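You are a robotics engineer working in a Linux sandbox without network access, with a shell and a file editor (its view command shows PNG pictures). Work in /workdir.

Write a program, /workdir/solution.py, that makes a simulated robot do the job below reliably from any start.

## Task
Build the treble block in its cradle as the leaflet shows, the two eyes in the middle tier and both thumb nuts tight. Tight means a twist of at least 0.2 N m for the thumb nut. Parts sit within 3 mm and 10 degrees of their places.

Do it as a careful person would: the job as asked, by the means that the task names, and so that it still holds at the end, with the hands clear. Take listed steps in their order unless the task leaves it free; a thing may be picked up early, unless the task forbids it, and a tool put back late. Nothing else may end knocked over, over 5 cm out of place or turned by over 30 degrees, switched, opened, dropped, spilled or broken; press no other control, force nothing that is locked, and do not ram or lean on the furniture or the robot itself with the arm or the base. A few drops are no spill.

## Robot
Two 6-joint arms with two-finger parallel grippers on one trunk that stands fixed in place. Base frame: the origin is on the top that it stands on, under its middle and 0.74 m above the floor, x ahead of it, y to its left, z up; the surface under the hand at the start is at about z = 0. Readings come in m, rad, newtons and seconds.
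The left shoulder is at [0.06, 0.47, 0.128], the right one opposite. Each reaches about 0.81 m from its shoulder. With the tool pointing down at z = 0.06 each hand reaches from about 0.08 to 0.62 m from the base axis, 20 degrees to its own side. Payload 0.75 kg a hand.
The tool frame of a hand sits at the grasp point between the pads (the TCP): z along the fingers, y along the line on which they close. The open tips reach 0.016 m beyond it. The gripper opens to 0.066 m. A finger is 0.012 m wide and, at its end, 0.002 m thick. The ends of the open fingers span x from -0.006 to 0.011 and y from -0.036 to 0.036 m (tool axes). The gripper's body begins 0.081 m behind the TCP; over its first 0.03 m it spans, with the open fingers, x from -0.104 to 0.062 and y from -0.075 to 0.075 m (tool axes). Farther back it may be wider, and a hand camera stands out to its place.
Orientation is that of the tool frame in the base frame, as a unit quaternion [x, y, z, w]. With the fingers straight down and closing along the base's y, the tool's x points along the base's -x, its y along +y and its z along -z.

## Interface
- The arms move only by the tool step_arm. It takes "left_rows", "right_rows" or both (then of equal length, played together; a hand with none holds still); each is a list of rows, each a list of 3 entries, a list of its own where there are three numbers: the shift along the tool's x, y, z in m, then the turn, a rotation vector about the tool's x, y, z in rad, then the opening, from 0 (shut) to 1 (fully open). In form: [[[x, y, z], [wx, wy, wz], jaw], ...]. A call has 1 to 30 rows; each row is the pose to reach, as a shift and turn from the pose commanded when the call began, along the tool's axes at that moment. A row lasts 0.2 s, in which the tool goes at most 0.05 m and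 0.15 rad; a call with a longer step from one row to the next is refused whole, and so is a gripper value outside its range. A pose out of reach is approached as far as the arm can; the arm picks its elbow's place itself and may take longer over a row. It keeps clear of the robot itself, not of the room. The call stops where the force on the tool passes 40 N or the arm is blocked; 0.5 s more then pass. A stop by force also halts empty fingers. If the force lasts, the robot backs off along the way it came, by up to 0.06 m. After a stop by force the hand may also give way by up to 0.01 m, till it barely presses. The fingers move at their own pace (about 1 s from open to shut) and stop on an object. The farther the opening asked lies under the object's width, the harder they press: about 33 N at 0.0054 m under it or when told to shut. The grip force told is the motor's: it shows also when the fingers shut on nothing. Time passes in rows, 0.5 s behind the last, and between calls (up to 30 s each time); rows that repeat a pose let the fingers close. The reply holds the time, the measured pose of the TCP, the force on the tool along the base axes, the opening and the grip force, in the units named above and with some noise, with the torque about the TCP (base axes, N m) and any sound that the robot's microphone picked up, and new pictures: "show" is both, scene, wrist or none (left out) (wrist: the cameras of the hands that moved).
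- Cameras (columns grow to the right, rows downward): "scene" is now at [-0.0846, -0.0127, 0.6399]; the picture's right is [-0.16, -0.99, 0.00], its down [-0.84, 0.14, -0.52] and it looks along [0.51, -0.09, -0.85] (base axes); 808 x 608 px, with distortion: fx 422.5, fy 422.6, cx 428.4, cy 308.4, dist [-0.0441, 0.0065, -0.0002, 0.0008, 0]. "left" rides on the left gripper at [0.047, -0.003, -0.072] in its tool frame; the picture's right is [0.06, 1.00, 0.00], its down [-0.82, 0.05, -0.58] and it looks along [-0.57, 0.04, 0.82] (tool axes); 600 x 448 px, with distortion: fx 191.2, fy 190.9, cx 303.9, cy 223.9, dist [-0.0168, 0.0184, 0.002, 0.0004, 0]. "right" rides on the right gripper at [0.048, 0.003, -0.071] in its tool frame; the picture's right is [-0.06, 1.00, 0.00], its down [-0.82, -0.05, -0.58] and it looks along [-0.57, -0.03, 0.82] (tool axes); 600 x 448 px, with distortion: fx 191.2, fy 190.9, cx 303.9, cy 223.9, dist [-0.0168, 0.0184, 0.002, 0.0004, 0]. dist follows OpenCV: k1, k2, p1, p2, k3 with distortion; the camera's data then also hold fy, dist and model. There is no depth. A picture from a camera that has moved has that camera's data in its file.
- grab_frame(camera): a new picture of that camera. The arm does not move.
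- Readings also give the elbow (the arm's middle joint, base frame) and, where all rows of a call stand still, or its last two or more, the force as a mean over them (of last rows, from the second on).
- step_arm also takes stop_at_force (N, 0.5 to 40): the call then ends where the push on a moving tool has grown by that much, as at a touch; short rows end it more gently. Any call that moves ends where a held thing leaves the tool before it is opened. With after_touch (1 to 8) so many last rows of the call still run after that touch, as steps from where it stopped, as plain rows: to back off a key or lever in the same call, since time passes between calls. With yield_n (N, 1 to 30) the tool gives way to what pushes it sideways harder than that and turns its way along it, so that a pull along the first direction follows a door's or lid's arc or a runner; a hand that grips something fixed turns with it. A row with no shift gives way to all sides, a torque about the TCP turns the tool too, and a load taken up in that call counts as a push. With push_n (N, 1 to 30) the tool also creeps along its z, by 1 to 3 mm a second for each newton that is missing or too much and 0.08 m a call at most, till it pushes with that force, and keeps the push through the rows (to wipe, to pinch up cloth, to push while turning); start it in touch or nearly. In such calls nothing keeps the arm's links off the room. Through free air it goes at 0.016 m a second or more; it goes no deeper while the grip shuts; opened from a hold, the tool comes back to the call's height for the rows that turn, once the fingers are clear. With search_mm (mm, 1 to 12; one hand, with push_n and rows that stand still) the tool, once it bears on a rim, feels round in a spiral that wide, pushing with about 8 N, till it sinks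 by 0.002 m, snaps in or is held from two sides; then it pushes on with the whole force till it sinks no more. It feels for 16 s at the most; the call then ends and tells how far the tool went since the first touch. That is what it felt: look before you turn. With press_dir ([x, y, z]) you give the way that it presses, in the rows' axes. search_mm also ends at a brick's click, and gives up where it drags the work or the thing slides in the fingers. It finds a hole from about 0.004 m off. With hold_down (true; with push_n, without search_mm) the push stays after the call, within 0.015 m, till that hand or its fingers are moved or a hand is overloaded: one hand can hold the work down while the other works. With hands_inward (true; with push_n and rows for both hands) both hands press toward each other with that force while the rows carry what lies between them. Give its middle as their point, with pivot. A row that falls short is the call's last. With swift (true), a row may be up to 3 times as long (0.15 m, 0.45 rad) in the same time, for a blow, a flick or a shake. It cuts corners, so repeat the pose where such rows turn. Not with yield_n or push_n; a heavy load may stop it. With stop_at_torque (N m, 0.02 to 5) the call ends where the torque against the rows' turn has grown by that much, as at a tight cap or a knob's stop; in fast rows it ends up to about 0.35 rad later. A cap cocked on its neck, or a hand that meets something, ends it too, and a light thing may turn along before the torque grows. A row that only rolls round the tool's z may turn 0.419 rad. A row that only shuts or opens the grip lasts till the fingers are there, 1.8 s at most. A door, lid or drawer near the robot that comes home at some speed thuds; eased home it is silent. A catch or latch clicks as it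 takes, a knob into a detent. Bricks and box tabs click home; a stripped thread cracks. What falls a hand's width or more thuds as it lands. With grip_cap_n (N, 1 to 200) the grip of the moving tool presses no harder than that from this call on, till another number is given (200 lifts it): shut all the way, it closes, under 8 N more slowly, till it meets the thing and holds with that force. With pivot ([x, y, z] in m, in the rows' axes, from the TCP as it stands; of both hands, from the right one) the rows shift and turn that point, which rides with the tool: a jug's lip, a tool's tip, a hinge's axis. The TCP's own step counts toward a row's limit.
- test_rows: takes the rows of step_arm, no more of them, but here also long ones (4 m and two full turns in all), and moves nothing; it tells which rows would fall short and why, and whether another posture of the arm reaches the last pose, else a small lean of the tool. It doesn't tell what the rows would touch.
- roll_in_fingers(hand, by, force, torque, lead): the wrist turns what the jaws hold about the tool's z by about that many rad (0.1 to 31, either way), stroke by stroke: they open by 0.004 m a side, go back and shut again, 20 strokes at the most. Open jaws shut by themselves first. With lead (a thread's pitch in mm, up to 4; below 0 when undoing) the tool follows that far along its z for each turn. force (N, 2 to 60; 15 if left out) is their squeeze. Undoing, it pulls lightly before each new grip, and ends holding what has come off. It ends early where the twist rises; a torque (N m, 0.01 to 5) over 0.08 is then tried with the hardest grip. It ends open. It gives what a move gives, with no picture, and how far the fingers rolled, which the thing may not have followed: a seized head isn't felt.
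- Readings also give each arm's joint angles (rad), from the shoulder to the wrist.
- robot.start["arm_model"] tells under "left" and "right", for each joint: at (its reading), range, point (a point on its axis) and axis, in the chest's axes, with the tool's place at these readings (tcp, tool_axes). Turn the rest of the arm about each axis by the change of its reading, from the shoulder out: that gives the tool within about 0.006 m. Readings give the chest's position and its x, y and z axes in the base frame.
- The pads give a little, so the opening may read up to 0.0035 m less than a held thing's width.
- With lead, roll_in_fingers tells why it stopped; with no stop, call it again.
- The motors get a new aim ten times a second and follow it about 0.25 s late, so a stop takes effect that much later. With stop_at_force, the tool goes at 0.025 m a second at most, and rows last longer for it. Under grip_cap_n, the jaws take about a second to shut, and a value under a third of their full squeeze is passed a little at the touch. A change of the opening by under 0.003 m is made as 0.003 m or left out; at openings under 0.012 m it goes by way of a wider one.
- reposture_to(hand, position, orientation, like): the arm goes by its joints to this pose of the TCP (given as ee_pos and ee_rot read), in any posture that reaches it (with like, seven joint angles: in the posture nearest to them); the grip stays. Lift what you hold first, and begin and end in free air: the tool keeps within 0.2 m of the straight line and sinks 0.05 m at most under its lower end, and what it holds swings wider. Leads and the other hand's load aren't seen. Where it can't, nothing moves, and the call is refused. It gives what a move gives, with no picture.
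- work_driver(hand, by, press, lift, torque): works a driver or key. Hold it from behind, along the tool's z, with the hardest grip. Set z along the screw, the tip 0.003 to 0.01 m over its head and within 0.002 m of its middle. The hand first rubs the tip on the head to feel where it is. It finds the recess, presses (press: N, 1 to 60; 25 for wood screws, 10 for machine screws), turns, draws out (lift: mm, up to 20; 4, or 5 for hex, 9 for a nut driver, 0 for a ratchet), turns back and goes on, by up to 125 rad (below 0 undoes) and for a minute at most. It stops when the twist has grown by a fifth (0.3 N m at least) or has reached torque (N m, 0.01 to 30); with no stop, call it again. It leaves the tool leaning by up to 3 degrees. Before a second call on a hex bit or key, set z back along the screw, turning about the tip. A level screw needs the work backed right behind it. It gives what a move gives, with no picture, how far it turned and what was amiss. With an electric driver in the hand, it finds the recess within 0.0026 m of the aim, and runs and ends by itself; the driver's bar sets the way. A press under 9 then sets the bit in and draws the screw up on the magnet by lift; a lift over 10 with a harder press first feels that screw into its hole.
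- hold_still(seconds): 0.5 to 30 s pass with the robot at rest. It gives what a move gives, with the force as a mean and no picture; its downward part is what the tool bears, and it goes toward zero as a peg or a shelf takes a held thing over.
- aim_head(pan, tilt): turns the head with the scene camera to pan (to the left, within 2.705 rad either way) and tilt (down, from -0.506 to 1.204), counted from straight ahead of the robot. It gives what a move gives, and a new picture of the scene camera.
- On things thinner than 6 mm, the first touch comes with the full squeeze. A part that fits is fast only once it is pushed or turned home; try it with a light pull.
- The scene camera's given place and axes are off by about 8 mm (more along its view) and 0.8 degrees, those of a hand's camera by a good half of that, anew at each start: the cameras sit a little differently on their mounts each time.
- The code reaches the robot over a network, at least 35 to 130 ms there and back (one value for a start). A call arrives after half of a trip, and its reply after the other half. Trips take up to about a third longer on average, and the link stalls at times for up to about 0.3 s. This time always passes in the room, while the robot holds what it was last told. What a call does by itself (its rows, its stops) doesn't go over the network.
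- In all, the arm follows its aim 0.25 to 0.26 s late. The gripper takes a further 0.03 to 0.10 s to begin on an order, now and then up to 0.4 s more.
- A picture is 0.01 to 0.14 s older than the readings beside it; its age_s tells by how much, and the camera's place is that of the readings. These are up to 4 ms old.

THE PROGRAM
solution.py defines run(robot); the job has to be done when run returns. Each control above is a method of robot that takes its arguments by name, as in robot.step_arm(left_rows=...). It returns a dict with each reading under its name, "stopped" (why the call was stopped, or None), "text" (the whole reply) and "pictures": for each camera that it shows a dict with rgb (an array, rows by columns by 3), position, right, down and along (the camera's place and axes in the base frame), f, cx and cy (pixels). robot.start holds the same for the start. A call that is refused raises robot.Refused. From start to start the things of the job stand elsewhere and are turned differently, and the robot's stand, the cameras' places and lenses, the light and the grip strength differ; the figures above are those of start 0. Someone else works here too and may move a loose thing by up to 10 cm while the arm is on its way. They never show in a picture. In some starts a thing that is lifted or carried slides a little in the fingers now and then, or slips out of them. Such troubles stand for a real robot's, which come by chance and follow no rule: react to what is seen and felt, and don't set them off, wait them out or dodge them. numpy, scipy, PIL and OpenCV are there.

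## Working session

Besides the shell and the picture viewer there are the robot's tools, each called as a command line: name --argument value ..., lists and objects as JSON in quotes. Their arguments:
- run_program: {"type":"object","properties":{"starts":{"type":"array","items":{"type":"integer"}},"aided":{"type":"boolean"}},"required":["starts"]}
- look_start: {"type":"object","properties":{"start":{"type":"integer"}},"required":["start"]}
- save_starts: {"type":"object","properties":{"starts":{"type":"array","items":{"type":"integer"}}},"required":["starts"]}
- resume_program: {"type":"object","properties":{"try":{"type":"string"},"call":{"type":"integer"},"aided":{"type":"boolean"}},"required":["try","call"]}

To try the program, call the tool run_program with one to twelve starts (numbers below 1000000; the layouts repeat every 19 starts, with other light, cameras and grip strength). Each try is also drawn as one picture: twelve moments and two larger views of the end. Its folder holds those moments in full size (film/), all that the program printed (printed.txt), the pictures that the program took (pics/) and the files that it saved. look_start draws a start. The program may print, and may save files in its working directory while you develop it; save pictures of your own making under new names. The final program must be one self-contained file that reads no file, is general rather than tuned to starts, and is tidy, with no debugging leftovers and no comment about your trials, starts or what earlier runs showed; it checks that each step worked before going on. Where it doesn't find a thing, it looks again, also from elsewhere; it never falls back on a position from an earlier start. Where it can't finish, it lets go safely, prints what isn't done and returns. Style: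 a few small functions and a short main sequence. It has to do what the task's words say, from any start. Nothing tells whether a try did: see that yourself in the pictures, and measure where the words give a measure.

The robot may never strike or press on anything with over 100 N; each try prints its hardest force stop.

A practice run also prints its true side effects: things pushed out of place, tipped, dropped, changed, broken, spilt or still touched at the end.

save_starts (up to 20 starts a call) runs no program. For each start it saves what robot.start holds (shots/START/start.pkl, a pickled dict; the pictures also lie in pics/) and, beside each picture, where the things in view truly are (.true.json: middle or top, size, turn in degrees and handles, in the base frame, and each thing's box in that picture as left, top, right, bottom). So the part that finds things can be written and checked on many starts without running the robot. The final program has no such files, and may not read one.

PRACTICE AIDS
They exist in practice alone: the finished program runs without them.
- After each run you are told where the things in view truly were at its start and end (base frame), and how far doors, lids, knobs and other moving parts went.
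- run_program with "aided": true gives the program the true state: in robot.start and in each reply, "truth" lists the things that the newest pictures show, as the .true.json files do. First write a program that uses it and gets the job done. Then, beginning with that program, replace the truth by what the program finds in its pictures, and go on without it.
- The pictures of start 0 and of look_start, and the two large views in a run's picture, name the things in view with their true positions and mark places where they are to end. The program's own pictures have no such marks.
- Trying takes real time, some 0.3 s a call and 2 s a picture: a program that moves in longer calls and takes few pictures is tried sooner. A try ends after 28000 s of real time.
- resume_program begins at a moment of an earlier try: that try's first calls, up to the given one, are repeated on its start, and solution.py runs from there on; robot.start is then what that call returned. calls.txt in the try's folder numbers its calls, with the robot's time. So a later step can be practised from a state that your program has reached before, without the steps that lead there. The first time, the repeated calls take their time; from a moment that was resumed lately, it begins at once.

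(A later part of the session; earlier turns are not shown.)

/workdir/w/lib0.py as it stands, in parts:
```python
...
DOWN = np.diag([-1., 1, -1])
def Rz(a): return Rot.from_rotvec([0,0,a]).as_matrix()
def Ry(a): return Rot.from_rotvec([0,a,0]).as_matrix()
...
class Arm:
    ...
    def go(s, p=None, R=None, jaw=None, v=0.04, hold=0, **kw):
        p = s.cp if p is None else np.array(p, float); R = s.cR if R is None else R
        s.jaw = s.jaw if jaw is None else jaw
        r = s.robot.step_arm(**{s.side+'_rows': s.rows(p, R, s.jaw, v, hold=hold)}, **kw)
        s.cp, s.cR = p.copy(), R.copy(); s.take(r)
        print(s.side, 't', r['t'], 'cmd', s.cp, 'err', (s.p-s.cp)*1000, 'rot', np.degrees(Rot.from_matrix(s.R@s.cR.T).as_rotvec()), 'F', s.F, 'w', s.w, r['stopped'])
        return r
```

```bash
cd /workdir; ls runs/002_start2 runs/002_start2/*/; head -c 2500 runs/002_start2/printed.txt; cat runs/002_start2/calls.txt | cut -c1-200
```

```text
runs/002_start2:
calls.txt
film
film.png
pics
printed.txt
solution.py

runs/002_start2/film/:
00_0s.png
01_5s.png
02_5s.png
03_7s.png
04_7s.png
05_12s.png
06_12s.png
07_18s.png
08_18s.png
09_23s.png
10_23s.png
11_27s.png

runs/002_start2/pics/:
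000_left.json
000_left.png
000_right.json
000_right.png
000_scene.json
000_scene.png
003_scene.json
003_scene.png
004_scene.json
004_scene.png
005_right.json
005_right.png
006_right.json
006_right.png
007_right.json
007_right.png
009_right.json
009_right.png
010_right.json
010_right.png
011_right.json
011_right.png
014_left.json
014_left.png
015_left.json
015_left.png
016_left.json
016_left.png
018_left.json
018_left.png
019_left.json
019_left.png
020_left.json
020_left.png
021_left.json
021_left.png
['Refused', 'start']
dict_keys(['stopped', 'text', 't', 'left_ee_pos', 'left_ee_rot', 'left_contact_force', 'left_wrist_torque', 'left_gripper_width', 'left_grasp_force', 'left_joint angles', 'left_elbow', 'right_ee_pos', 'right_ee_rot', 'right_contact_force', 'right_wrist_torque', 'right_gripper_width', 'right_grasp_force', 'right_joint angles', 'right_elbow', 'chest position', 'chest axes', 'head pan, tilt', 'truth', 'pictures', 'arm_model'])
left t 1.8 cmd [0.25 0.4  0.3 ] err [ 3.3 -1.4 -0.8] rot [-0.3438  0.      0.    ] F [ 9.3 -4.1  7.8] w 0.066 None
t: 1.8
left_ee_pos: [0.2533, 0.3986, 0.2992]
left_ee_rot: [0.0, 1.0, -0.003, 0.0]
left_contact_force: [9.3, -4.1, 7.8]
left_wrist_torque: [-0.09, -0.41, 0.06]
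left_gripper_width: 0.066
left_grasp_force: 0.1
left_joint angles: [0.347, -0.475, 0.0, 1.785, 0.007, 1.829, 0.347]
left_elbow: [-0.019, 0.4991, 0.4221]
right_ee_pos: [0.3395, -0.101, 0.2136]
right_ee_rot: [-0.001, 1.0, -0.005, -0.003]
right_contact_force: [-1.3, -0.8, -0.9]
right_wrist_torque: [-0.03, 0.14, 0.05]
right_gripper_width: 0.066
right_grasp_force: 0.0
right_joint angles: [0.923, 0.38, 0.0, 1.094, 0.0, 1.681, 0.92]
right_elbow: [0.161, -0.3372, 0.3841]
left joints allow a turn about the tool's z of: [3.316, -2.618]
chest position: [0.0, 0.0, 0.1279]
chest axes: [[1.0, 0.0, 0.0], [0.0, 1.0, 0.0], [0.0, 0.0, 1.0]]
head pan, tilt: [0.066, 0.977]
dict_keys(['stopped', 'text', 't', 'left_ee_pos', 'left_ee_rot', 'left_contact_force', 'left_wrist_torque', 'left_gripper_width', 'left_grasp_force', 'left_joint angles', 'left_elbow', 'right_ee_pos', 'right_ee_rot', 'right_contact_force', 'right_wrist_torque', 'right_gripper_width', 'right_grasp_force', 'right_joint angles', 'right_elbow', "left joints allow a turn about the tool's z of", 'chest position', 'chest axes', 'head pan, tilt', 'truth', 'pictures'])
right t 4.2 cmd [ 0.25 -0.4   0.3 ] err [ 3.6  0.3 -2.4] rot [0.6875 0.2292 0.1146] F [9.5 4.9 7. ] w 0.066 None
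t: 5.5
left_ee_pos: [0.2523, 0.4001, 0.2991]
left_ee_rot: [-0.001, 1.0, -0.003, -0.002]
left_contact_force: [8.4, -4.3, 5.8]
left_wrist_torque: [-0.05, -0.33, 0.05]
left_gripper_width: 0.066
left_grasp_force: 0.1
left_joint angles: [0.342, -0.478, 0.0, 1.789, 0.007, 1.831, 0.346]
left_elbow: [-0.0199, 0.499, 0.4221]
right_ee_pos: [0.2528, -0.4013, 0.2974]
right_ee_rot: [0.001, 1.0, 0.005, -0.003]
right_contact_force: [7.8, 5.2, 5.7]
right_wrist_torque: [0.1, -0.41, -0.06]
right_gripper_width: 0.066
right_grasp_force: 0.0
right_join1 1.8 s step_arm
2 4.2 s step_arm
3 5.5 s aim_head
4 6.8 s aim_head
5 9.6 s step_arm
6 10.7 s step_arm
7 11.9 s step_arm
8 13.1 s step_arm
9 14.2 s step_arm
10 15.4 s step_arm
11 17.9 s step_arm
12 20.8 s step_arm
13 22.1 s step_arm
14 23.3 s step_arm
15 24.4 s step_arm
16 25.6 s step_arm
17 26.8 s step_arm
18 26.8 s grab_frame
```

View /workdir/runs/002_start2/film.png

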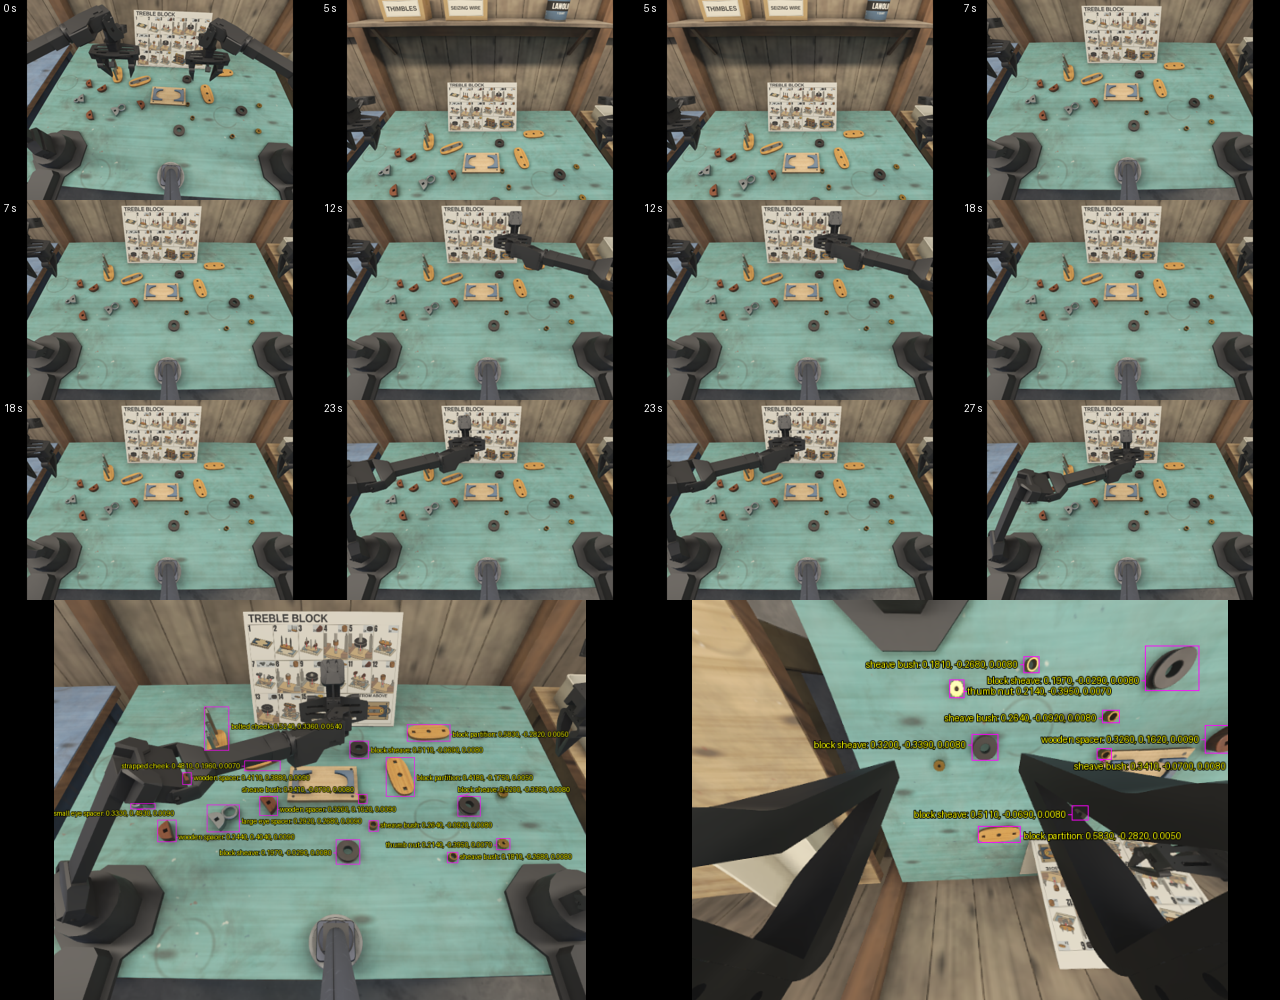

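```bash
cd /workdir; python3 -c "
import cv2, numpy as np,glob
fs=['014_left','015_left','005_right','016_left','018_left','007_right','019_left','020_left','010_right']
ims=[cv2.rotate(cv2.imread(f'runs/002_start2/pics/{f}.png'),cv2.ROTATE_180) for f in fs]
cv2.imwrite('w/a.png',np.vstack([np.hstack(ims[k:k+3]) for k in (0,3,6)]))
im=cv2.imread('runs/002_start2/pics/003_scene.png')[240:400,295:530]
cv2.imwrite('w/b.png',cv2.resize(im,None,fx=6,fy=6,interpolation=cv2.INTER_CUBIC))
"
```

```text
(no output)
```

View /workdir/w/a.png

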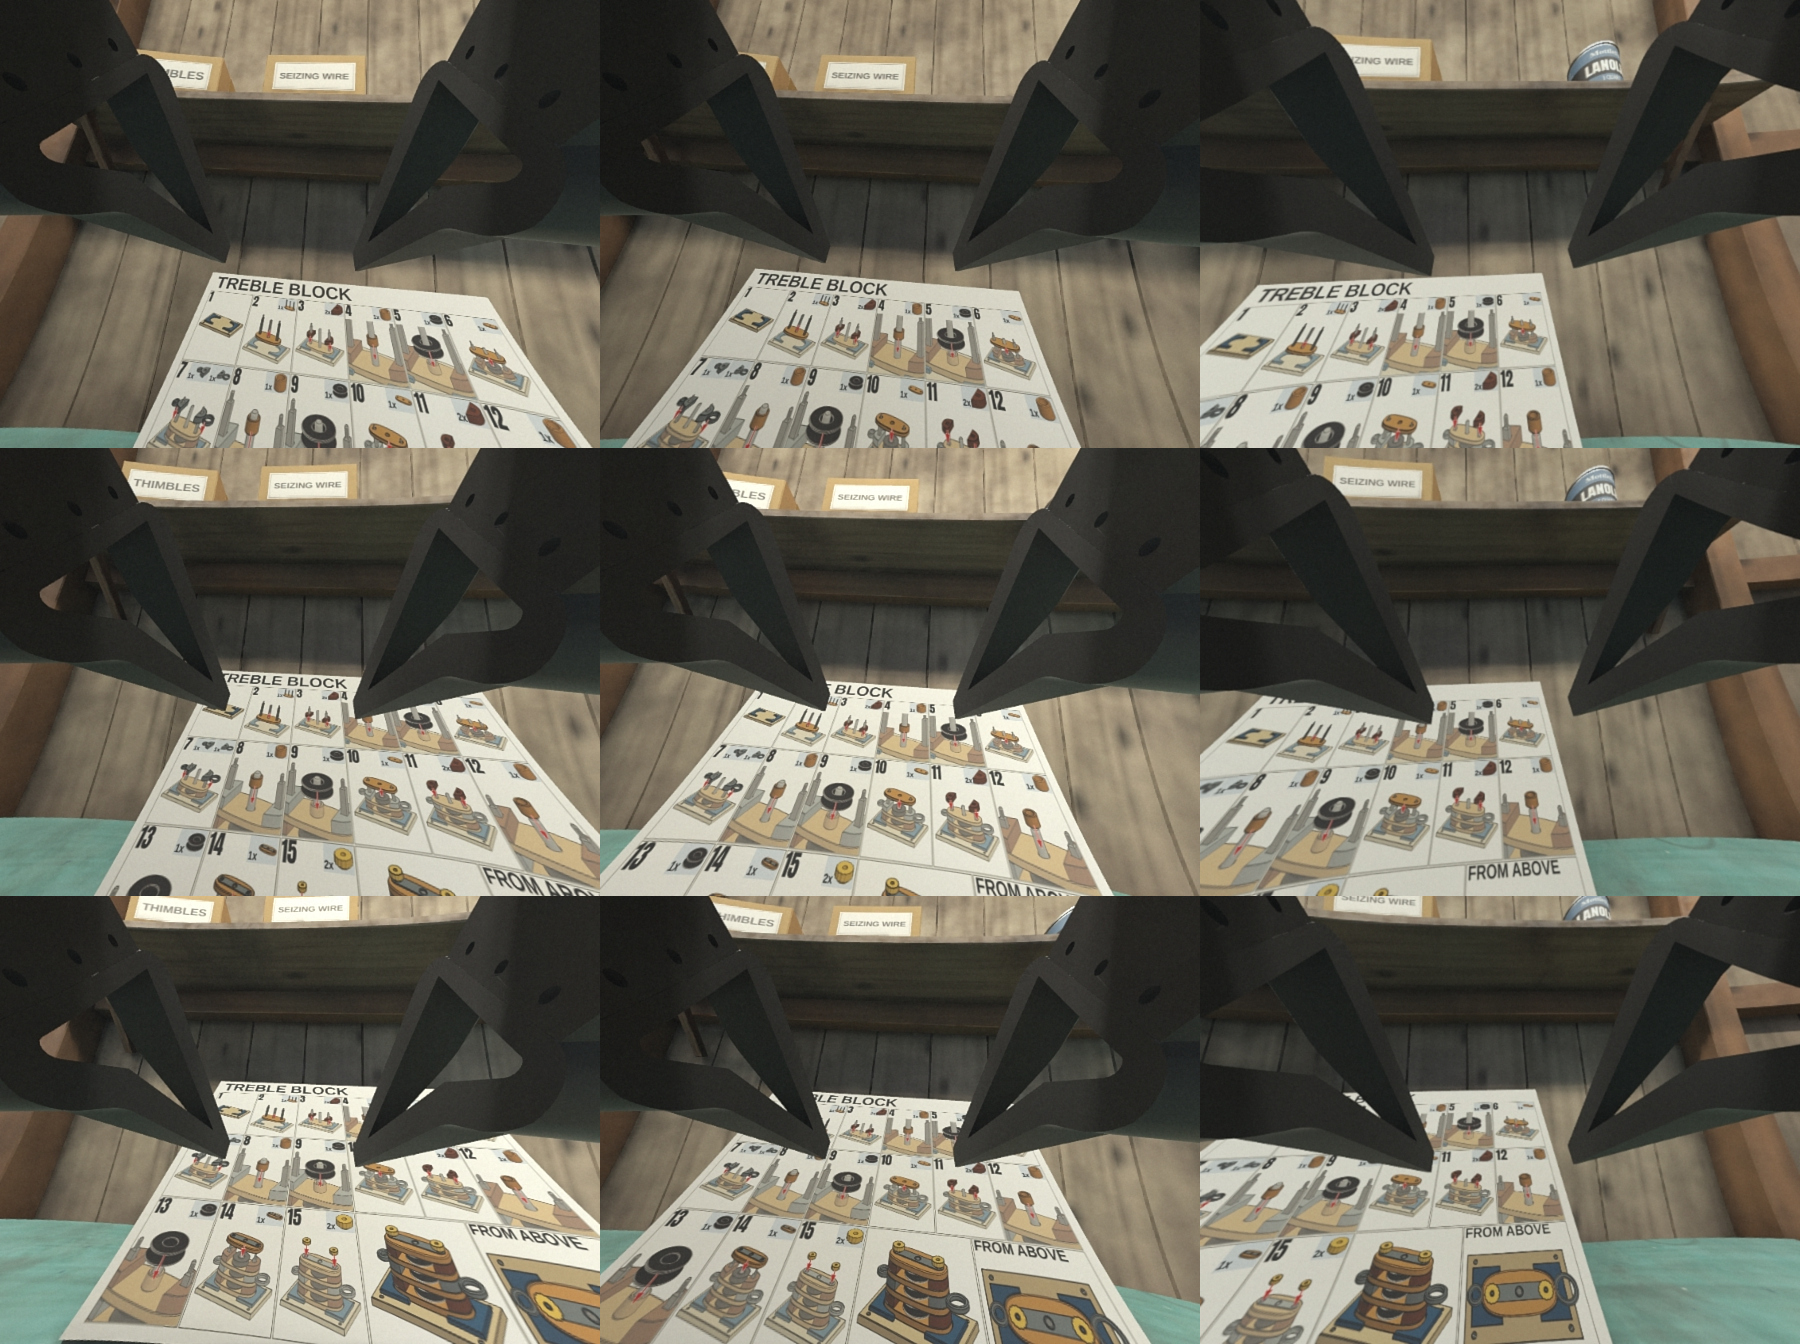

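```bash
cd /workdir; cat w/lib0.py > solution.py; cat >> solution.py <<'EOF'
def run(robot):
    L, R = Arm(robot,'left'), Arm(robot,'right')
    t0=time.time()
    L.go([0.25,0.40,0.3], DOWN)
    R.go([0.5,-0.1,0.25], Ry(-1.1)@DOWN)
    for x,y,z in [(0.60,-0.11,0.09),(0.60,-0.05,0.09),(0.60,0.04,0.09),(0.61,0.1,0.15),(0.62,0.1,0.2)]:
        R.go([x,y,z], Ry(-1.1)@DOWN, show='wrist')
    R.go([0.5,-0.1,0.25], Ry(-1.1)@DOWN)
    print(time.time()-t0)
    R.go([0.25,-0.40,0.3], DOWN)
    # parts
    def around(A,c,dist,views):
        for yaw,pitch in views:
            Rm=Rz(yaw)@Ry(pitch)@DOWN
            p=np.array(c)-Rm[:,2]*dist
            A.go([p[0],p[1],0.2],Rm); A.go(p,Rm,show='wrist',hold=2); A.go([p[0],p[1],0.2],Rm)
    around(L,[0.524,0.336,0.109],0.03,[(0,0),(-1.3,0),(-1.3,-0.6)])
    around(L,[0.292,0.268,0.02],0.03,[(-0.8,0)])
    around(L,[0.333,0.493,0.02],0.03,[(0,0)])
    around(L,[0.326,0.162,0.02],0.03,[(-0.9,0)])
    around(L,[0.481,0.196,0.02],0.03,[(0.4,0)])
    around(L,[0.38,0.02,0.02],0.04,[(0,0)])
    L.go([0.25,0.40,0.3], DOWN)
    around(R,[0.418,-0.175,0.02],0.03,[(1.5,0)])
    around(R,[0.32,-0.339,0.02],0.03,[(0,0)])
    around(R,[0.181,-0.268,0.02],0.03,[(0.8,0)])
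    around(R,[0.214,-0.395,0.02],0.03,[(0.5,0)])
    print(time.time()-t0)
EOF
```

```text
(no output)
```

run_program --starts '[2]'

```text
start 2: the program ran to its end; ended at 76 s after 46 calls; force stops 1, the hardest at 50 N; side effects: none; picture: runs/003_start2/film.png
truly, at the start (base frame, m): bolted cheek middle [0.524, 0.336, 0.054], turned 15.0 degrees; wooden spacer middle [0.411, 0.388, 0.009], turned -132.0 degrees; wooden spacer middle [0.326, 0.162, 0.009], turned -53.0 degrees; sheave bush middle [0.181, -0.268, 0.008], turned -57.0 degrees; block sheave middle [0.197, -0.029, 0.008], turned 55.0 degrees; block partition middle [0.418, -0.175, 0.005], turned 10.0 degrees; large eye spacer middle [0.292, 0.268, 0.009], turned -47.0 degrees; small eye spacer middle [0.333, 0.493, 0.009], turned 114.0 degrees; sheave bush middle [0.341, -0.07, 0.008], turned 167.0 degrees; block sheave middle [0.511, -0.069, 0.008], turned -48.0 degrees; block partition middle [0.583, -0.282, 0.005], turned -86.0 degrees; wooden spacer middle [0.441, 0.478, 0.009], turned 117.0 degrees; wooden spacer middle [0.244, 0.404, 0.009], turned 120.0 degrees; sheave bush middle [0.264, -0.092, 0.008], turned 142.0 degrees; block sheave middle [0.32, -0.339, 0.008], turned -80.0 degrees; strapped cheek middle [0.481, 0.196, 0.007], turned -63.0 degrees
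truly, at the end (base frame, m): bolted cheek middle [0.524, 0.336, 0.054], turned 15.0 degrees; wooden spacer middle [0.411, 0.388, 0.009], turned -132.0 degrees; wooden spacer middle [0.326, 0.162, 0.009], turned -53.0 degrees; sheave bush middle [0.181, -0.268, 0.008], turned -57.0 degrees; block sheave middle [0.197, -0.029, 0.008], turned 55.0 degrees; block partition middle [0.418, -0.175, 0.005], turned 10.0 degrees; large eye spacer middle [0.292, 0.268, 0.009], turned -47.0 degrees; small eye spacer middle [0.333, 0.493, 0.009], turned 114.0 degrees; sheave bush middle [0.341, -0.07, 0.008], turned 167.0 degrees; block sheave middle [0.511, -0.069, 0.008], turned -48.0 degrees; block partition middle [0.583, -0.282, 0.005], turned -86.0 degrees; wooden spacer middle [0.441, 0.478, 0.009], turned 117.0 degrees; wooden spacer middle [0.244, 0.404, 0.009], turned 120.0 degrees; sheave bush middle [0.264, -0.092, 0.008], turned 142.0 degrees; block sheave middle [0.32, -0.339, 0.008], turned -80.0 degrees; strapped cheek middle [0.394, 0.193, 0.007], turned -68.0 degrees
 cmd [0.481 0.196 0.2  ] err [-1.2  0.4  1.2] rot [-0.2474  0.0668 -0.6581] F [-22.2  13.5 -11.5] w 0.066 None
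left t 47.1 cmd [0.481 0.196 0.05 ] err [ 0.7 -0.8  5.8] rot [-0.5159 -0.3384 -0.4333] F [ 4.5 -3.5  5.8] w 0.066 None
left t 48.5 cmd [0.481 0.196 0.2  ] err [ -0.3   0.5 -16.1] rot [ 0.7374  1.5522 -0.4332] F [-5.5  4.  -8.6] w 0.066 None
left t 50.2 cmd [0.38 0.02 0.2 ] err [13.3 24.   1. ] rot [ 0.1146 -0.3437  3.3222] F [-6.4  7.6 -2.6] w 0.066 None
left t 52.1 cmd [0.38 0.02 0.06] err [11.4 25.4 -9.5] rot [0.6874 0.3437 2.9787] F [ 11.9 -14.9   2.5] w 0.066 None
left t 53.5 cmd [0.38 0.02 0.2 ] err [12.3 25.9 -0.3] rot [-0.1146 -0.3437  3.0932] F [-16.5  20.9  -9.4] w 0.066 None
left t 56.3 cmd [0.25 0.4  0.3 ] err [-5.1 17.2 -5.2] rot [-0.5728 -0.2291  2.8642] F [ 8.9 -2.9  7.8] w 0.066 None
right t 59.2 cmd [ 0.418 -0.175  0.2  ] err [-21.  -91.3 -94.7] rot [ 0.6479 -0.0229 -0.0779] F [-11.2  -6.6  -1.6] w 0.066 None
right t 60.7 cmd [ 0.418 -0.175  0.05 ] err [-13.7 -87.  -34.4] rot [ 1.3338 -1.2636 -0.0779] F [-3.4 -1.1  2. ] w 0.0655 stopped in row 5 (right hand): the force on the tool passed its limit at 50 N (the readings are from after the stop); the commanded pose is now the measured one
right t 62.0 cmd [ 0.418 -0.175  0.2  ] err [-17.  -89.4 -48.5] rot [0.5695 0.0609 0.1679] F [-0.1  1.1 -7.6] w 0.066 None
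right t 64.8 cmd [ 0.32  -0.339  0.2  ] err [-12.9 -89.3 -40.4] rot [ 1.375  -0.9167  0.8021] F [13.   3.3  2.3] w 0.066 None
right t 66.5 cmd [ 0.32  -0.339  0.05 ] err [ -8.4 -86.9 -32.4] rot [ 1.7186 -1.9477 -0.1146] F [ 2.7 -0.2 17.7] w 0.066 None
right t 67.9 cmd [ 0.32  -0.339  0.2  ] err [-17.9 -90.2 -46.5] rot [ 1.6042 -0.1146  0.3438] F [ 1.1  1.7 -8.7] w 0.066 None
right t 69.7 cmd [ 0.181 -0.268  0.2  ] err [-12.9 -90.9 -39. ] rot [ 1.5428 -1.5882 -0.147 ] F [8.2 8.  2.9] w 0.066 None
right t 71.0 cmd [ 0.181 -0.268  0.05 ] err [ -9.7 -86.7 -31.1] rot [ 1.9146 -2.1753  0.0641] F [1.4 0.  8.2] w 0.066 None
right t 72.4 cmd [ 0.181 -0.268  0.2  ] err [-17.6 -91.7 -40.1] rot [ 0.8521 -1.1326  0.3198] F [ 3.4  1.5 -8.8] w 0.066 None
right t 73.7 cmd [ 0.214 -0.395  0.2  ] err [-18.6 -86.8 -37.2] rot [ 1.538  -1.8545  0.7866] F [-7.1  1.6 -0.1] w 0.066 None
right t 74.9 cmd [ 0.214 -0.395  0.05 ] err [-11.5 -87.8  27.7] rot [ 1.4007 -2.2438  0.4251] F [-2.1 -2.4  8.3] w 0.066 None
right t 76.2 cmd [ 0.214 -0.395  0.2  ] err [-17.  -91.3  17.3] rot [ 1.7267 -0.7417  0.4251] F [ 3.2  1.1 -8.3] w 0.066 None
43.17266035079956
```

```bash
cd /workdir; d=$(ls -d runs/*|tail -1); ls $d/pics/*.png; grep -v None $d/printed.txt
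```

```text
runs/003_start2/pics/000_left.png
runs/003_start2/pics/000_right.png
runs/003_start2/pics/000_scene.png
runs/003_start2/pics/003_right.png
runs/003_start2/pics/005_right.png
runs/003_start2/pics/006_right.png
runs/003_start2/pics/007_right.png
runs/003_start2/pics/008_right.png
runs/003_start2/pics/013_left.png
runs/003_start2/pics/017_left.png
runs/003_start2/pics/021_left.png
runs/003_start2/pics/025_left.png
runs/003_start2/pics/029_left.png
runs/003_start2/pics/033_left.png
runs/003_start2/pics/037_left.png
runs/003_start2/pics/040_left.png
runs/003_start2/pics/046_right.png
runs/003_start2/pics/050_right.png
runs/003_start2/pics/053_right.png
runs/003_start2/pics/057_right.png
8.746901750564575
right t 60.7 cmd [ 0.418 -0.175  0.05 ] err [-13.7 -87.  -34.4] rot [ 1.3338 -1.2636 -0.0779] F [-3.4 -1.1  2. ] w 0.0655 stopped in row 5 (right hand): the force on the tool passed its limit at 50 N (the readings are from after the stop); the commanded pose is now the measured one
43.17266035079956
```

```bash
cd /workdir; head -22 runs/003_start2/printed.txt | cut -c1-170; python3 -c "
import cv2, numpy as np,glob
fs=['003_right','005_right','006_right','007_right']
ims=[cv2.rotate(cv2.imread(f'runs/003_start2/pics/{f}.png'),cv2.ROTATE_180)[180:] for f in fs]
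cv2.imwrite('w/a.png',cv2.resize(np.vstack([np.hstack(ims[k:k+2]) for k in (0,2)]),None,fx=1.5,fy=1.5,interpolation=cv2.INTER_CUBIC))
fs=['013_left','017_left','021_left','025_left','029_left','033_left','037_left','040_left','046_right']
ims=[cv2.imread(f'runs/003_start2/pics/{f}.png') for f in fs]
cv2.imwrite('w/b.png',np.vstack([np.hstack(ims[k:k+3]) for k in (0,3,6)]))
"
```

```text
left t 1.8 cmd [0.25 0.4  0.3 ] err [ 3.1 -1.3 -0.9] rot [-0.3438  0.     -0.1146] F [ 9.3 -4.1  7.8] w 0.066 None
right t 4.0 cmd [ 0.5  -0.1   0.25] err [-1.6  0.3  6.8] rot [ 0.9077  0.0956 -0.3843] F [1.  3.6 5.5] w 0.066 None
right t 5.6 cmd [ 0.6  -0.11  0.09] err [-4.5 -1.8  1.8] rot [ 0.1797  0.5084 -0.293 ] F [-14.4 -11.4   3.3] w 0.066 None
right t 6.5 cmd [ 0.6  -0.05  0.09] err [-1.5 -0.9  2.7] rot [0.293  0.2531 0.1796] F [-14.7 -18.9   1.3] w 0.066 None
right t 7.8 cmd [0.6  0.04 0.09] err [ -0.2 -28.4   2.6] rot [0.2552 0.2531 0.0221] F [-10.3 -16.7   3.5] w 0.066 None
right t 8.5 cmd [0.61 0.1  0.15] err [-10.2 -87.8 -55.6] rot [0.2553 0.0956 0.0221] F [ -7.6 -12.8   3.3] w 0.066 None
right t 9.3 cmd [0.62 0.1  0.2 ] err [-20.5 -87.2 -94.5] rot [0.4884 0.0956 0.2995] F [-2.8 -7.1  4.5] w 0.066 None
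right t 11.3 cmd [ 0.5  -0.1   0.25] err [ -19.2  -84.8 -107.3] rot [-0.2553  0.7638 -0.0221] F [ 7.7 12.8 -4.1] w 0.066 None
8.746901750564575
right t 13.9 cmd [ 0.25 -0.4   0.3 ] err [ -17.2  -88.9 -104. ] rot [1.1459 0.4583 0.3438] F [ 3.  -0.6 -8.6] w 0.066 None
left t 16.1 cmd [0.524 0.336 0.2  ] err [-1.8  1.4  0.4] rot [-0.4584  0.2292  0.    ] F [-22.4   5.1 -10. ] w 0.066 None
left t 17.5 cmd [0.524 0.336 0.139] err [1.2 0.5 5.5] rot [-0.573  -0.2292  0.1146] F [ 4.6 -2.5  6.5] w 0.066 None
left t 18.5 cmd [0.524 0.336 0.2  ] err [-0.2  0.9  0.8] rot [-0.4584  0.1146  0.    ] F [-21.5   6.3  -8.8] w 0.066 None
left t 21.0 cmd [0.524 0.336 0.2  ] err [-0.3  0.6  1.2] rot [-0.5253  0.2554  0.4927] F [-5.7  1.3 -0.4] w 0.066 None
left t 22.4 cmd [0.524 0.336 0.139] err [ 1.7 -0.4  4.9] rot [-0.6208 -0.2482  0.2631] F [ 4.7 -1.9  7.1] w 0.066 None
left t 23.3 cmd [0.524 0.336 0.2  ] err [-0.1  0.3 -0.6] rot [-0.5255  0.2555  0.1718] F [-19.8   5.4  -9.6] w 0.066 None
left t 24.9 cmd [0.5195 0.3523 0.2   ] err [  2.5312   0.178  -12.3   ] rot [-0.1286  2.2068 -0.1148] F [19.9  0.6  2.5] w 0.066 None
left t 26.2 cmd [0.5195 0.3523 0.1338] err [ 0.1312 -0.322   5.4399] rot [-0.4376 -0.2891 -0.3094] F [3.7 0.  6.9] w 0.066 None
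left t 27.2 cmd [0.5195 0.3523 0.2   ] err [  1.1312  -0.622  -18.    ] rot [-0.6428  2.1849  0.0401] F [-1.1 -0.3 -9.3] w 0.066 None
left t 29.2 cmd [0.292 0.268 0.2  ] err [ 4.8 -1.7 -3.7] rot [-0.0163  0.2556  0.1915] F [11.2 -8.7  2.4] w 0.066 None
left t 30.9 cmd [0.292 0.268 0.05 ] err [ 0.8 -1.7  5.5] rot [-0.568  -0.755  -0.0641] F [ 2.4 -0.1  6.5] w 0.066 None
left t 32.3 cmd [0.292 0.268 0.2  ] err [  0.5  -0.6 -11.2] rot [0.8689 0.8775 0.1471] F [-0.1 -0.2 -9.9] w 0.066 None
```

View /workdir/w/a.png

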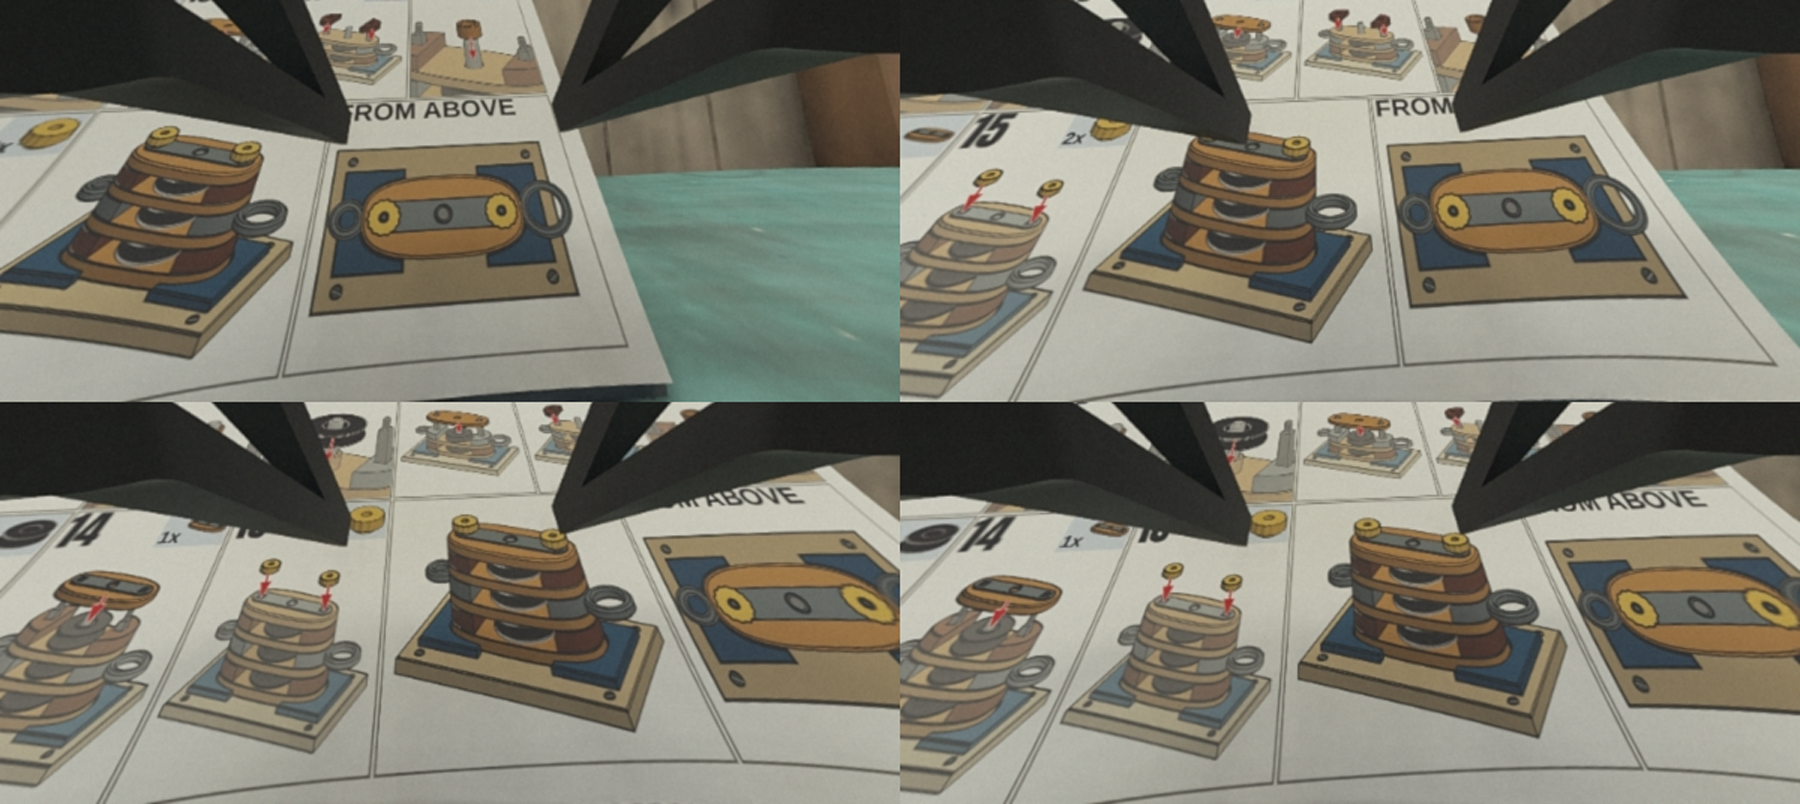

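View /workdir/w/b.png

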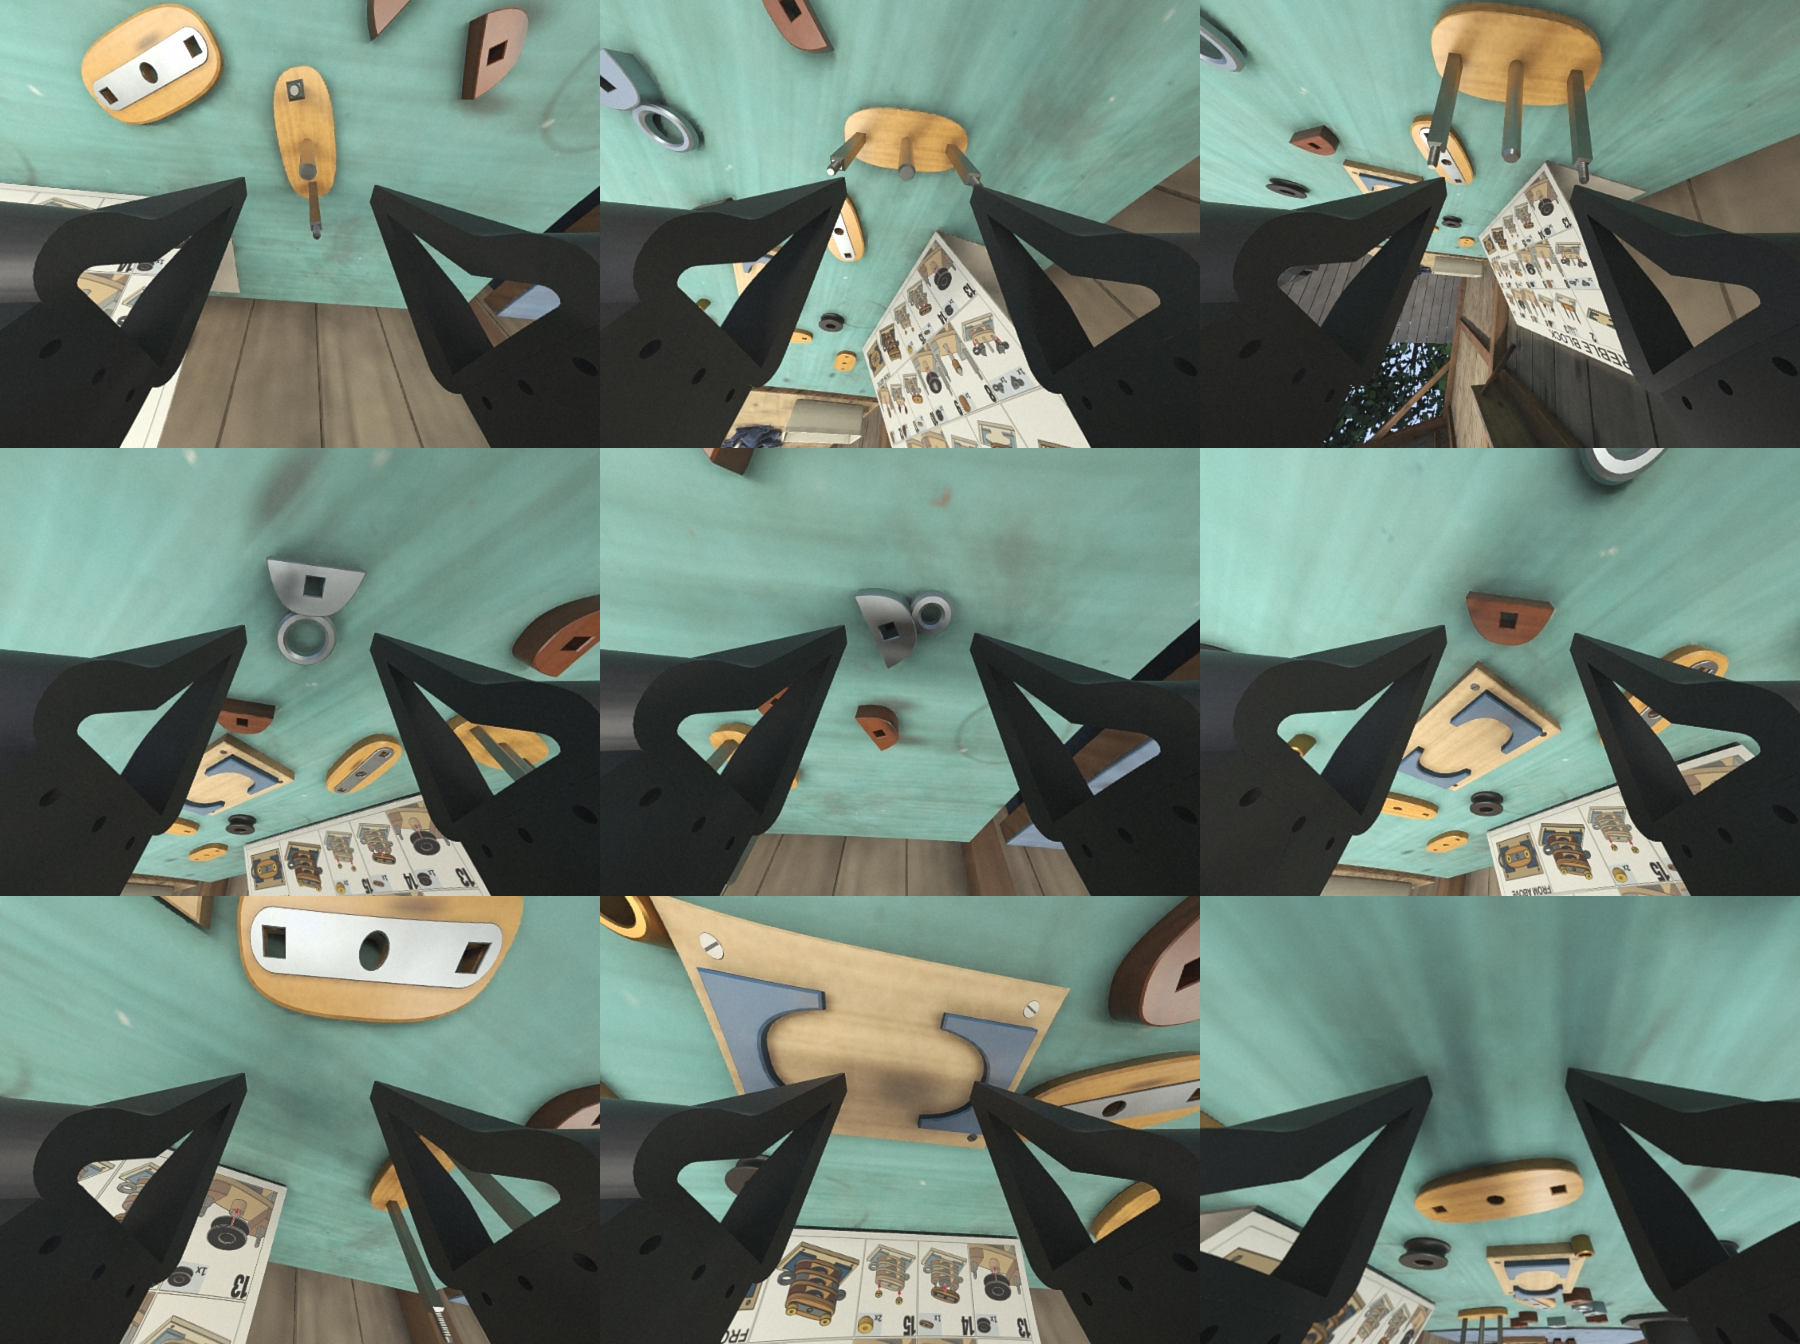

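```bash
cd /workdir; cat > w/log.py <<'EOF'
class Logged:
    def __init__(s, robot):
        import os
        s._r=robot; s.start=robot.start; s.Refused=robot.Refused; s.log=[('start',{},s._strip(robot.start),None)]; s.tag=None
    def _strip(s,r):
        import cv2
        if not isinstance(r,dict): return r
        r=dict(r)
        r['pictures']={c:{k:(cv2.imencode('.png',v,[cv2.IMWRITE_PNG_COMPRESSION,1])[1] if k=='rgb' else v) for k,v in p.items()} for c,p in r.get('pictures',{}).items()}
        return r
    def __getattr__(s,name):
        f=getattr(s._r,name)
        def call(**kw):
            r=f(**kw); s.log.append((name,kw,s._strip(r),s.tag)); return r
        return call
    def save(s):
        import pickle
        pickle.dump(s.log,open('log.pkl','wb'))
EOF
cat w/lib0.py w/log.py > solution.py; cat >> solution.py <<'EOF'
def run(robot):
    import os; print(os.getcwd(), os.listdir('.'))
    robot=Logged(robot)
    L, R = Arm(robot,'left'), Arm(robot,'right')
    t0=time.time()
    L.go([0.25,0.40,0.3], DOWN)
    rng=np.random.default_rng(0)
    p0=np.array([0.38,-0.02,0.2])
    R.go(p0,DOWN)
    for i in range(6): R.go()
    for ax in range(3):
        for sgn in (1,-1):
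            for i in range(14):
                d=np.zeros(3); d[ax]=0.002*sgn; R.go(R.cp+d)
    for i in range(100):
        s=rng.choice([0.3,1,3])
        R.go(p0+rng.normal(size=3)*0.006*s, Rot.from_rotvec(rng.normal(size=3)*0.02*s).as_matrix()@DOWN, hold=int(rng.choice([0,3])))
    print(time.time()-t0)
    r=robot.hold_still(seconds=5); print(r['text'])
    rows=R.rows([0.6,0.2,0.25],DOWN,1)
    print(robot.test_rows(right_rows=rows))
    r=R.go([0.6,0.2,0.25],DOWN); print(r['text'])
    r=robot.reposture_to(hand='right',position=[0.35,-0.1,0.25],orientation=[0,1,0,0]); print(r['text'])
    r=robot.reposture_to(hand='right',position=[0.35,-0.1,0.2],orientation=[0,1,0,0]); print(r['text'])
    robot.save()
EOF
```

```text
(no output)
```

run_program --starts '[2]'

```text
start 2: the program ran to its end; ended at 197 s after 197 calls; force stops 0; side effects: none; picture: runs/004_start2/film.png
truly, at the start (base frame, m): bolted cheek middle [0.524, 0.336, 0.054], turned 15.0 degrees; wooden spacer middle [0.411, 0.388, 0.009], turned -132.0 degrees; wooden spacer middle [0.326, 0.162, 0.009], turned -53.0 degrees; sheave bush middle [0.181, -0.268, 0.008], turned -57.0 degrees; block sheave middle [0.197, -0.029, 0.008], turned 55.0 degrees; block partition middle [0.418, -0.175, 0.005], turned 10.0 degrees; large eye spacer middle [0.292, 0.268, 0.009], turned -47.0 degrees; small eye spacer middle [0.333, 0.493, 0.009], turned 114.0 degrees; sheave bush middle [0.341, -0.07, 0.008], turned 167.0 degrees; block sheave middle [0.511, -0.069, 0.008], turned -48.0 degrees; block partition middle [0.583, -0.282, 0.005], turned -86.0 degrees; wooden spacer middle [0.441, 0.478, 0.009], turned 117.0 degrees; wooden spacer middle [0.244, 0.404, 0.009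], turned 120.0 degrees; sheave bush middle [0.264, -0.092, 0.008], turned 142.0 degrees; block sheave middle [0.32, -0.339, 0.008], turned -80.0 degrees; strapped cheek middle [0.481, 0.196, 0.007], turned -63.0 degrees
truly, at the end (base frame, m): bolted cheek middle [0.524, 0.336, 0.054], turned 15.0 degrees; wooden spacer middle [0.411, 0.388, 0.009], turned -132.0 degrees; wooden spacer middle [0.326, 0.162, 0.009], turned -53.0 degrees; sheave bush middle [0.181, -0.268, 0.008], turned -57.0 degrees; block sheave middle [0.197, -0.029, 0.008], turned 55.0 degrees; block partition middle [0.418, -0.175, 0.005], turned 10.0 degrees; large eye spacer middle [0.292, 0.268, 0.009], turned -47.0 degrees; small eye spacer middle [0.333, 0.493, 0.009], turned 114.0 degrees; sheave bush middle [0.341, -0.07, 0.008], turned 167.0 degrees; block sheave middle [0.511, -0.069, 0.008], turned -48.0 degrees; block partition middle [0.583, -0.282, 0.005], turned -86.0 degrees; wooden spacer middle [0.441, 0.478, 0.009], turned 117.0 degrees; wooden spacer middle [0.244, 0.404, 0.009], turned 120.0 degrees; sheave bush middle [0.264, -0.092, 0.008], turned 142.0 degrees; block sheave middle [0.32, -0.339, 0.008], turned -80.0 degrees; strapped cheek middle [0.481, 0.196, 0.007], turned -63.0 degrees
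.8  -3.8] w 0.066 None
t: 194.4
left_ee_pos: [0.2495, 0.4015, 0.3005]
left_ee_rot: [0.0, 1.0, -0.005, 0.001]
left_contact_force: [0.4, -0.3, -0.1]
left_wrist_torque: [0.0, -0.03, -0.01]
left_gripper_width: 0.066
left_grasp_force: 0.1
left_joint angles: [0.339, -0.49, 0.0, 1.794, 0.009, 1.834, 0.34]
left_elbow: [-0.0241, 0.5002, 0.4209]
right_ee_pos: [0.3763, -0.0142, 0.2222]
right_ee_rot: [0.004, 0.998, 0.048, 0.04]
right_contact_force: [-8.8, -12.8, -3.8]
right_wrist_torque: [0.36, -0.17, -0.01]
right_gripper_width: 0.066
right_grasp_force: 0.1
right_joint angles: [0.969, 0.831, 0.0, 0.279, -0.012, 1.909, 0.97]
right_elbow: [0.2081, -0.254, 0.287]
right hand out of reach, approached as far as the arm can: row 3 (row 3: the arm is stretched; short by 0.036 m and 0.017 rad)
right joints allow a turn about the tool's z of: [2.094, -4.014]
chest position: [0.0, 0.0, 0.1279]
chest axes: [[1.0, 0.0, 0.0], [0.0, 1.0, 0.0], [0.0, 0.0, 1.0]]
head pan, tilt: [0.066, 0.977]
t: 195.9
left_ee_pos: [0.2495, 0.4015, 0.3005]
left_ee_rot: [0.0, 1.0, -0.005, 0.001]
left_contact_force: [0.4, 0.4, 0.4]
left_wrist_torque: [-0.01, 0.01, 0.0]
left_gripper_width: 0.066
left_grasp_force: 0.1
left_joint angles: [0.339, -0.49, 0.0, 1.794, 0.009, 1.834, 0.34]
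left_elbow: [-0.0241, 0.5002, 0.4209]
right_ee_pos: [0.3525, -0.0954, 0.2296]
right_ee_rot: [0.001, 1.0, -0.019, -0.013]
right_contact_force: [16.2, 22.7, 10.8]
right_wrist_torque: [-0.37, 0.19, -0.03]
right_gripper_width: 0.066
right_grasp_force: 0.1
right_joint angles: [0.909, 0.48, 0.0, 0.883, -0.002, 1.827, 0.908]
right_elbow: [0.178, -0.319, 0.367]
chest position: [0.0, 0.0, 0.1279]
chest axes: [[1.0, 0.0, 0.0], [0.0, 1.0, 0.0], [0.0, 0.0, 1.0]]
head pan, tilt: [0.066, 0.977]
t: 196.9
left_ee_pos: [0.2495, 0.4015, 0.3005]
left_ee_rot: [0.0, 1.0, -0.005, 0.001]
left_contact_force: [-0.1, 0.1, 0.0]
left_wrist_torque: [-0.02, 0.01, 0.01]
left_gripper_width: 0.066
left_grasp_force: 0.0
left_joint angles: [0.339, -0.49, 0.0, 1.794, 0.009, 1.834, 0.34]
left_elbow: [-0.0241, 0.5002, 0.4209]
right_ee_pos: [0.351, -0.0978, 0.1792]
right_ee_rot: [0.001, 1.0, -0.02, -0.014]
right_contact_force: [15.1, 19.9, 5.6]
right_wrist_torque: [-0.36, 0.15, -0.04]
right_gripper_width: 0.066
right_grasp_force: 0.1
right_joint angles: [0.908, 0.443, 0.0, 1.112, -0.002, 1.637, 0.908]
right_elbow: [0.1721, -0.326, 0.374]
chest position: [0.0, 0.0, 0.1279]
chest axes: [[1.0, 0.0, 0.0], [0.0, 1.0, 0.0], [0.0, 0.0, 1.0]]
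head pan, tilt: [0.066, 0.977]
```

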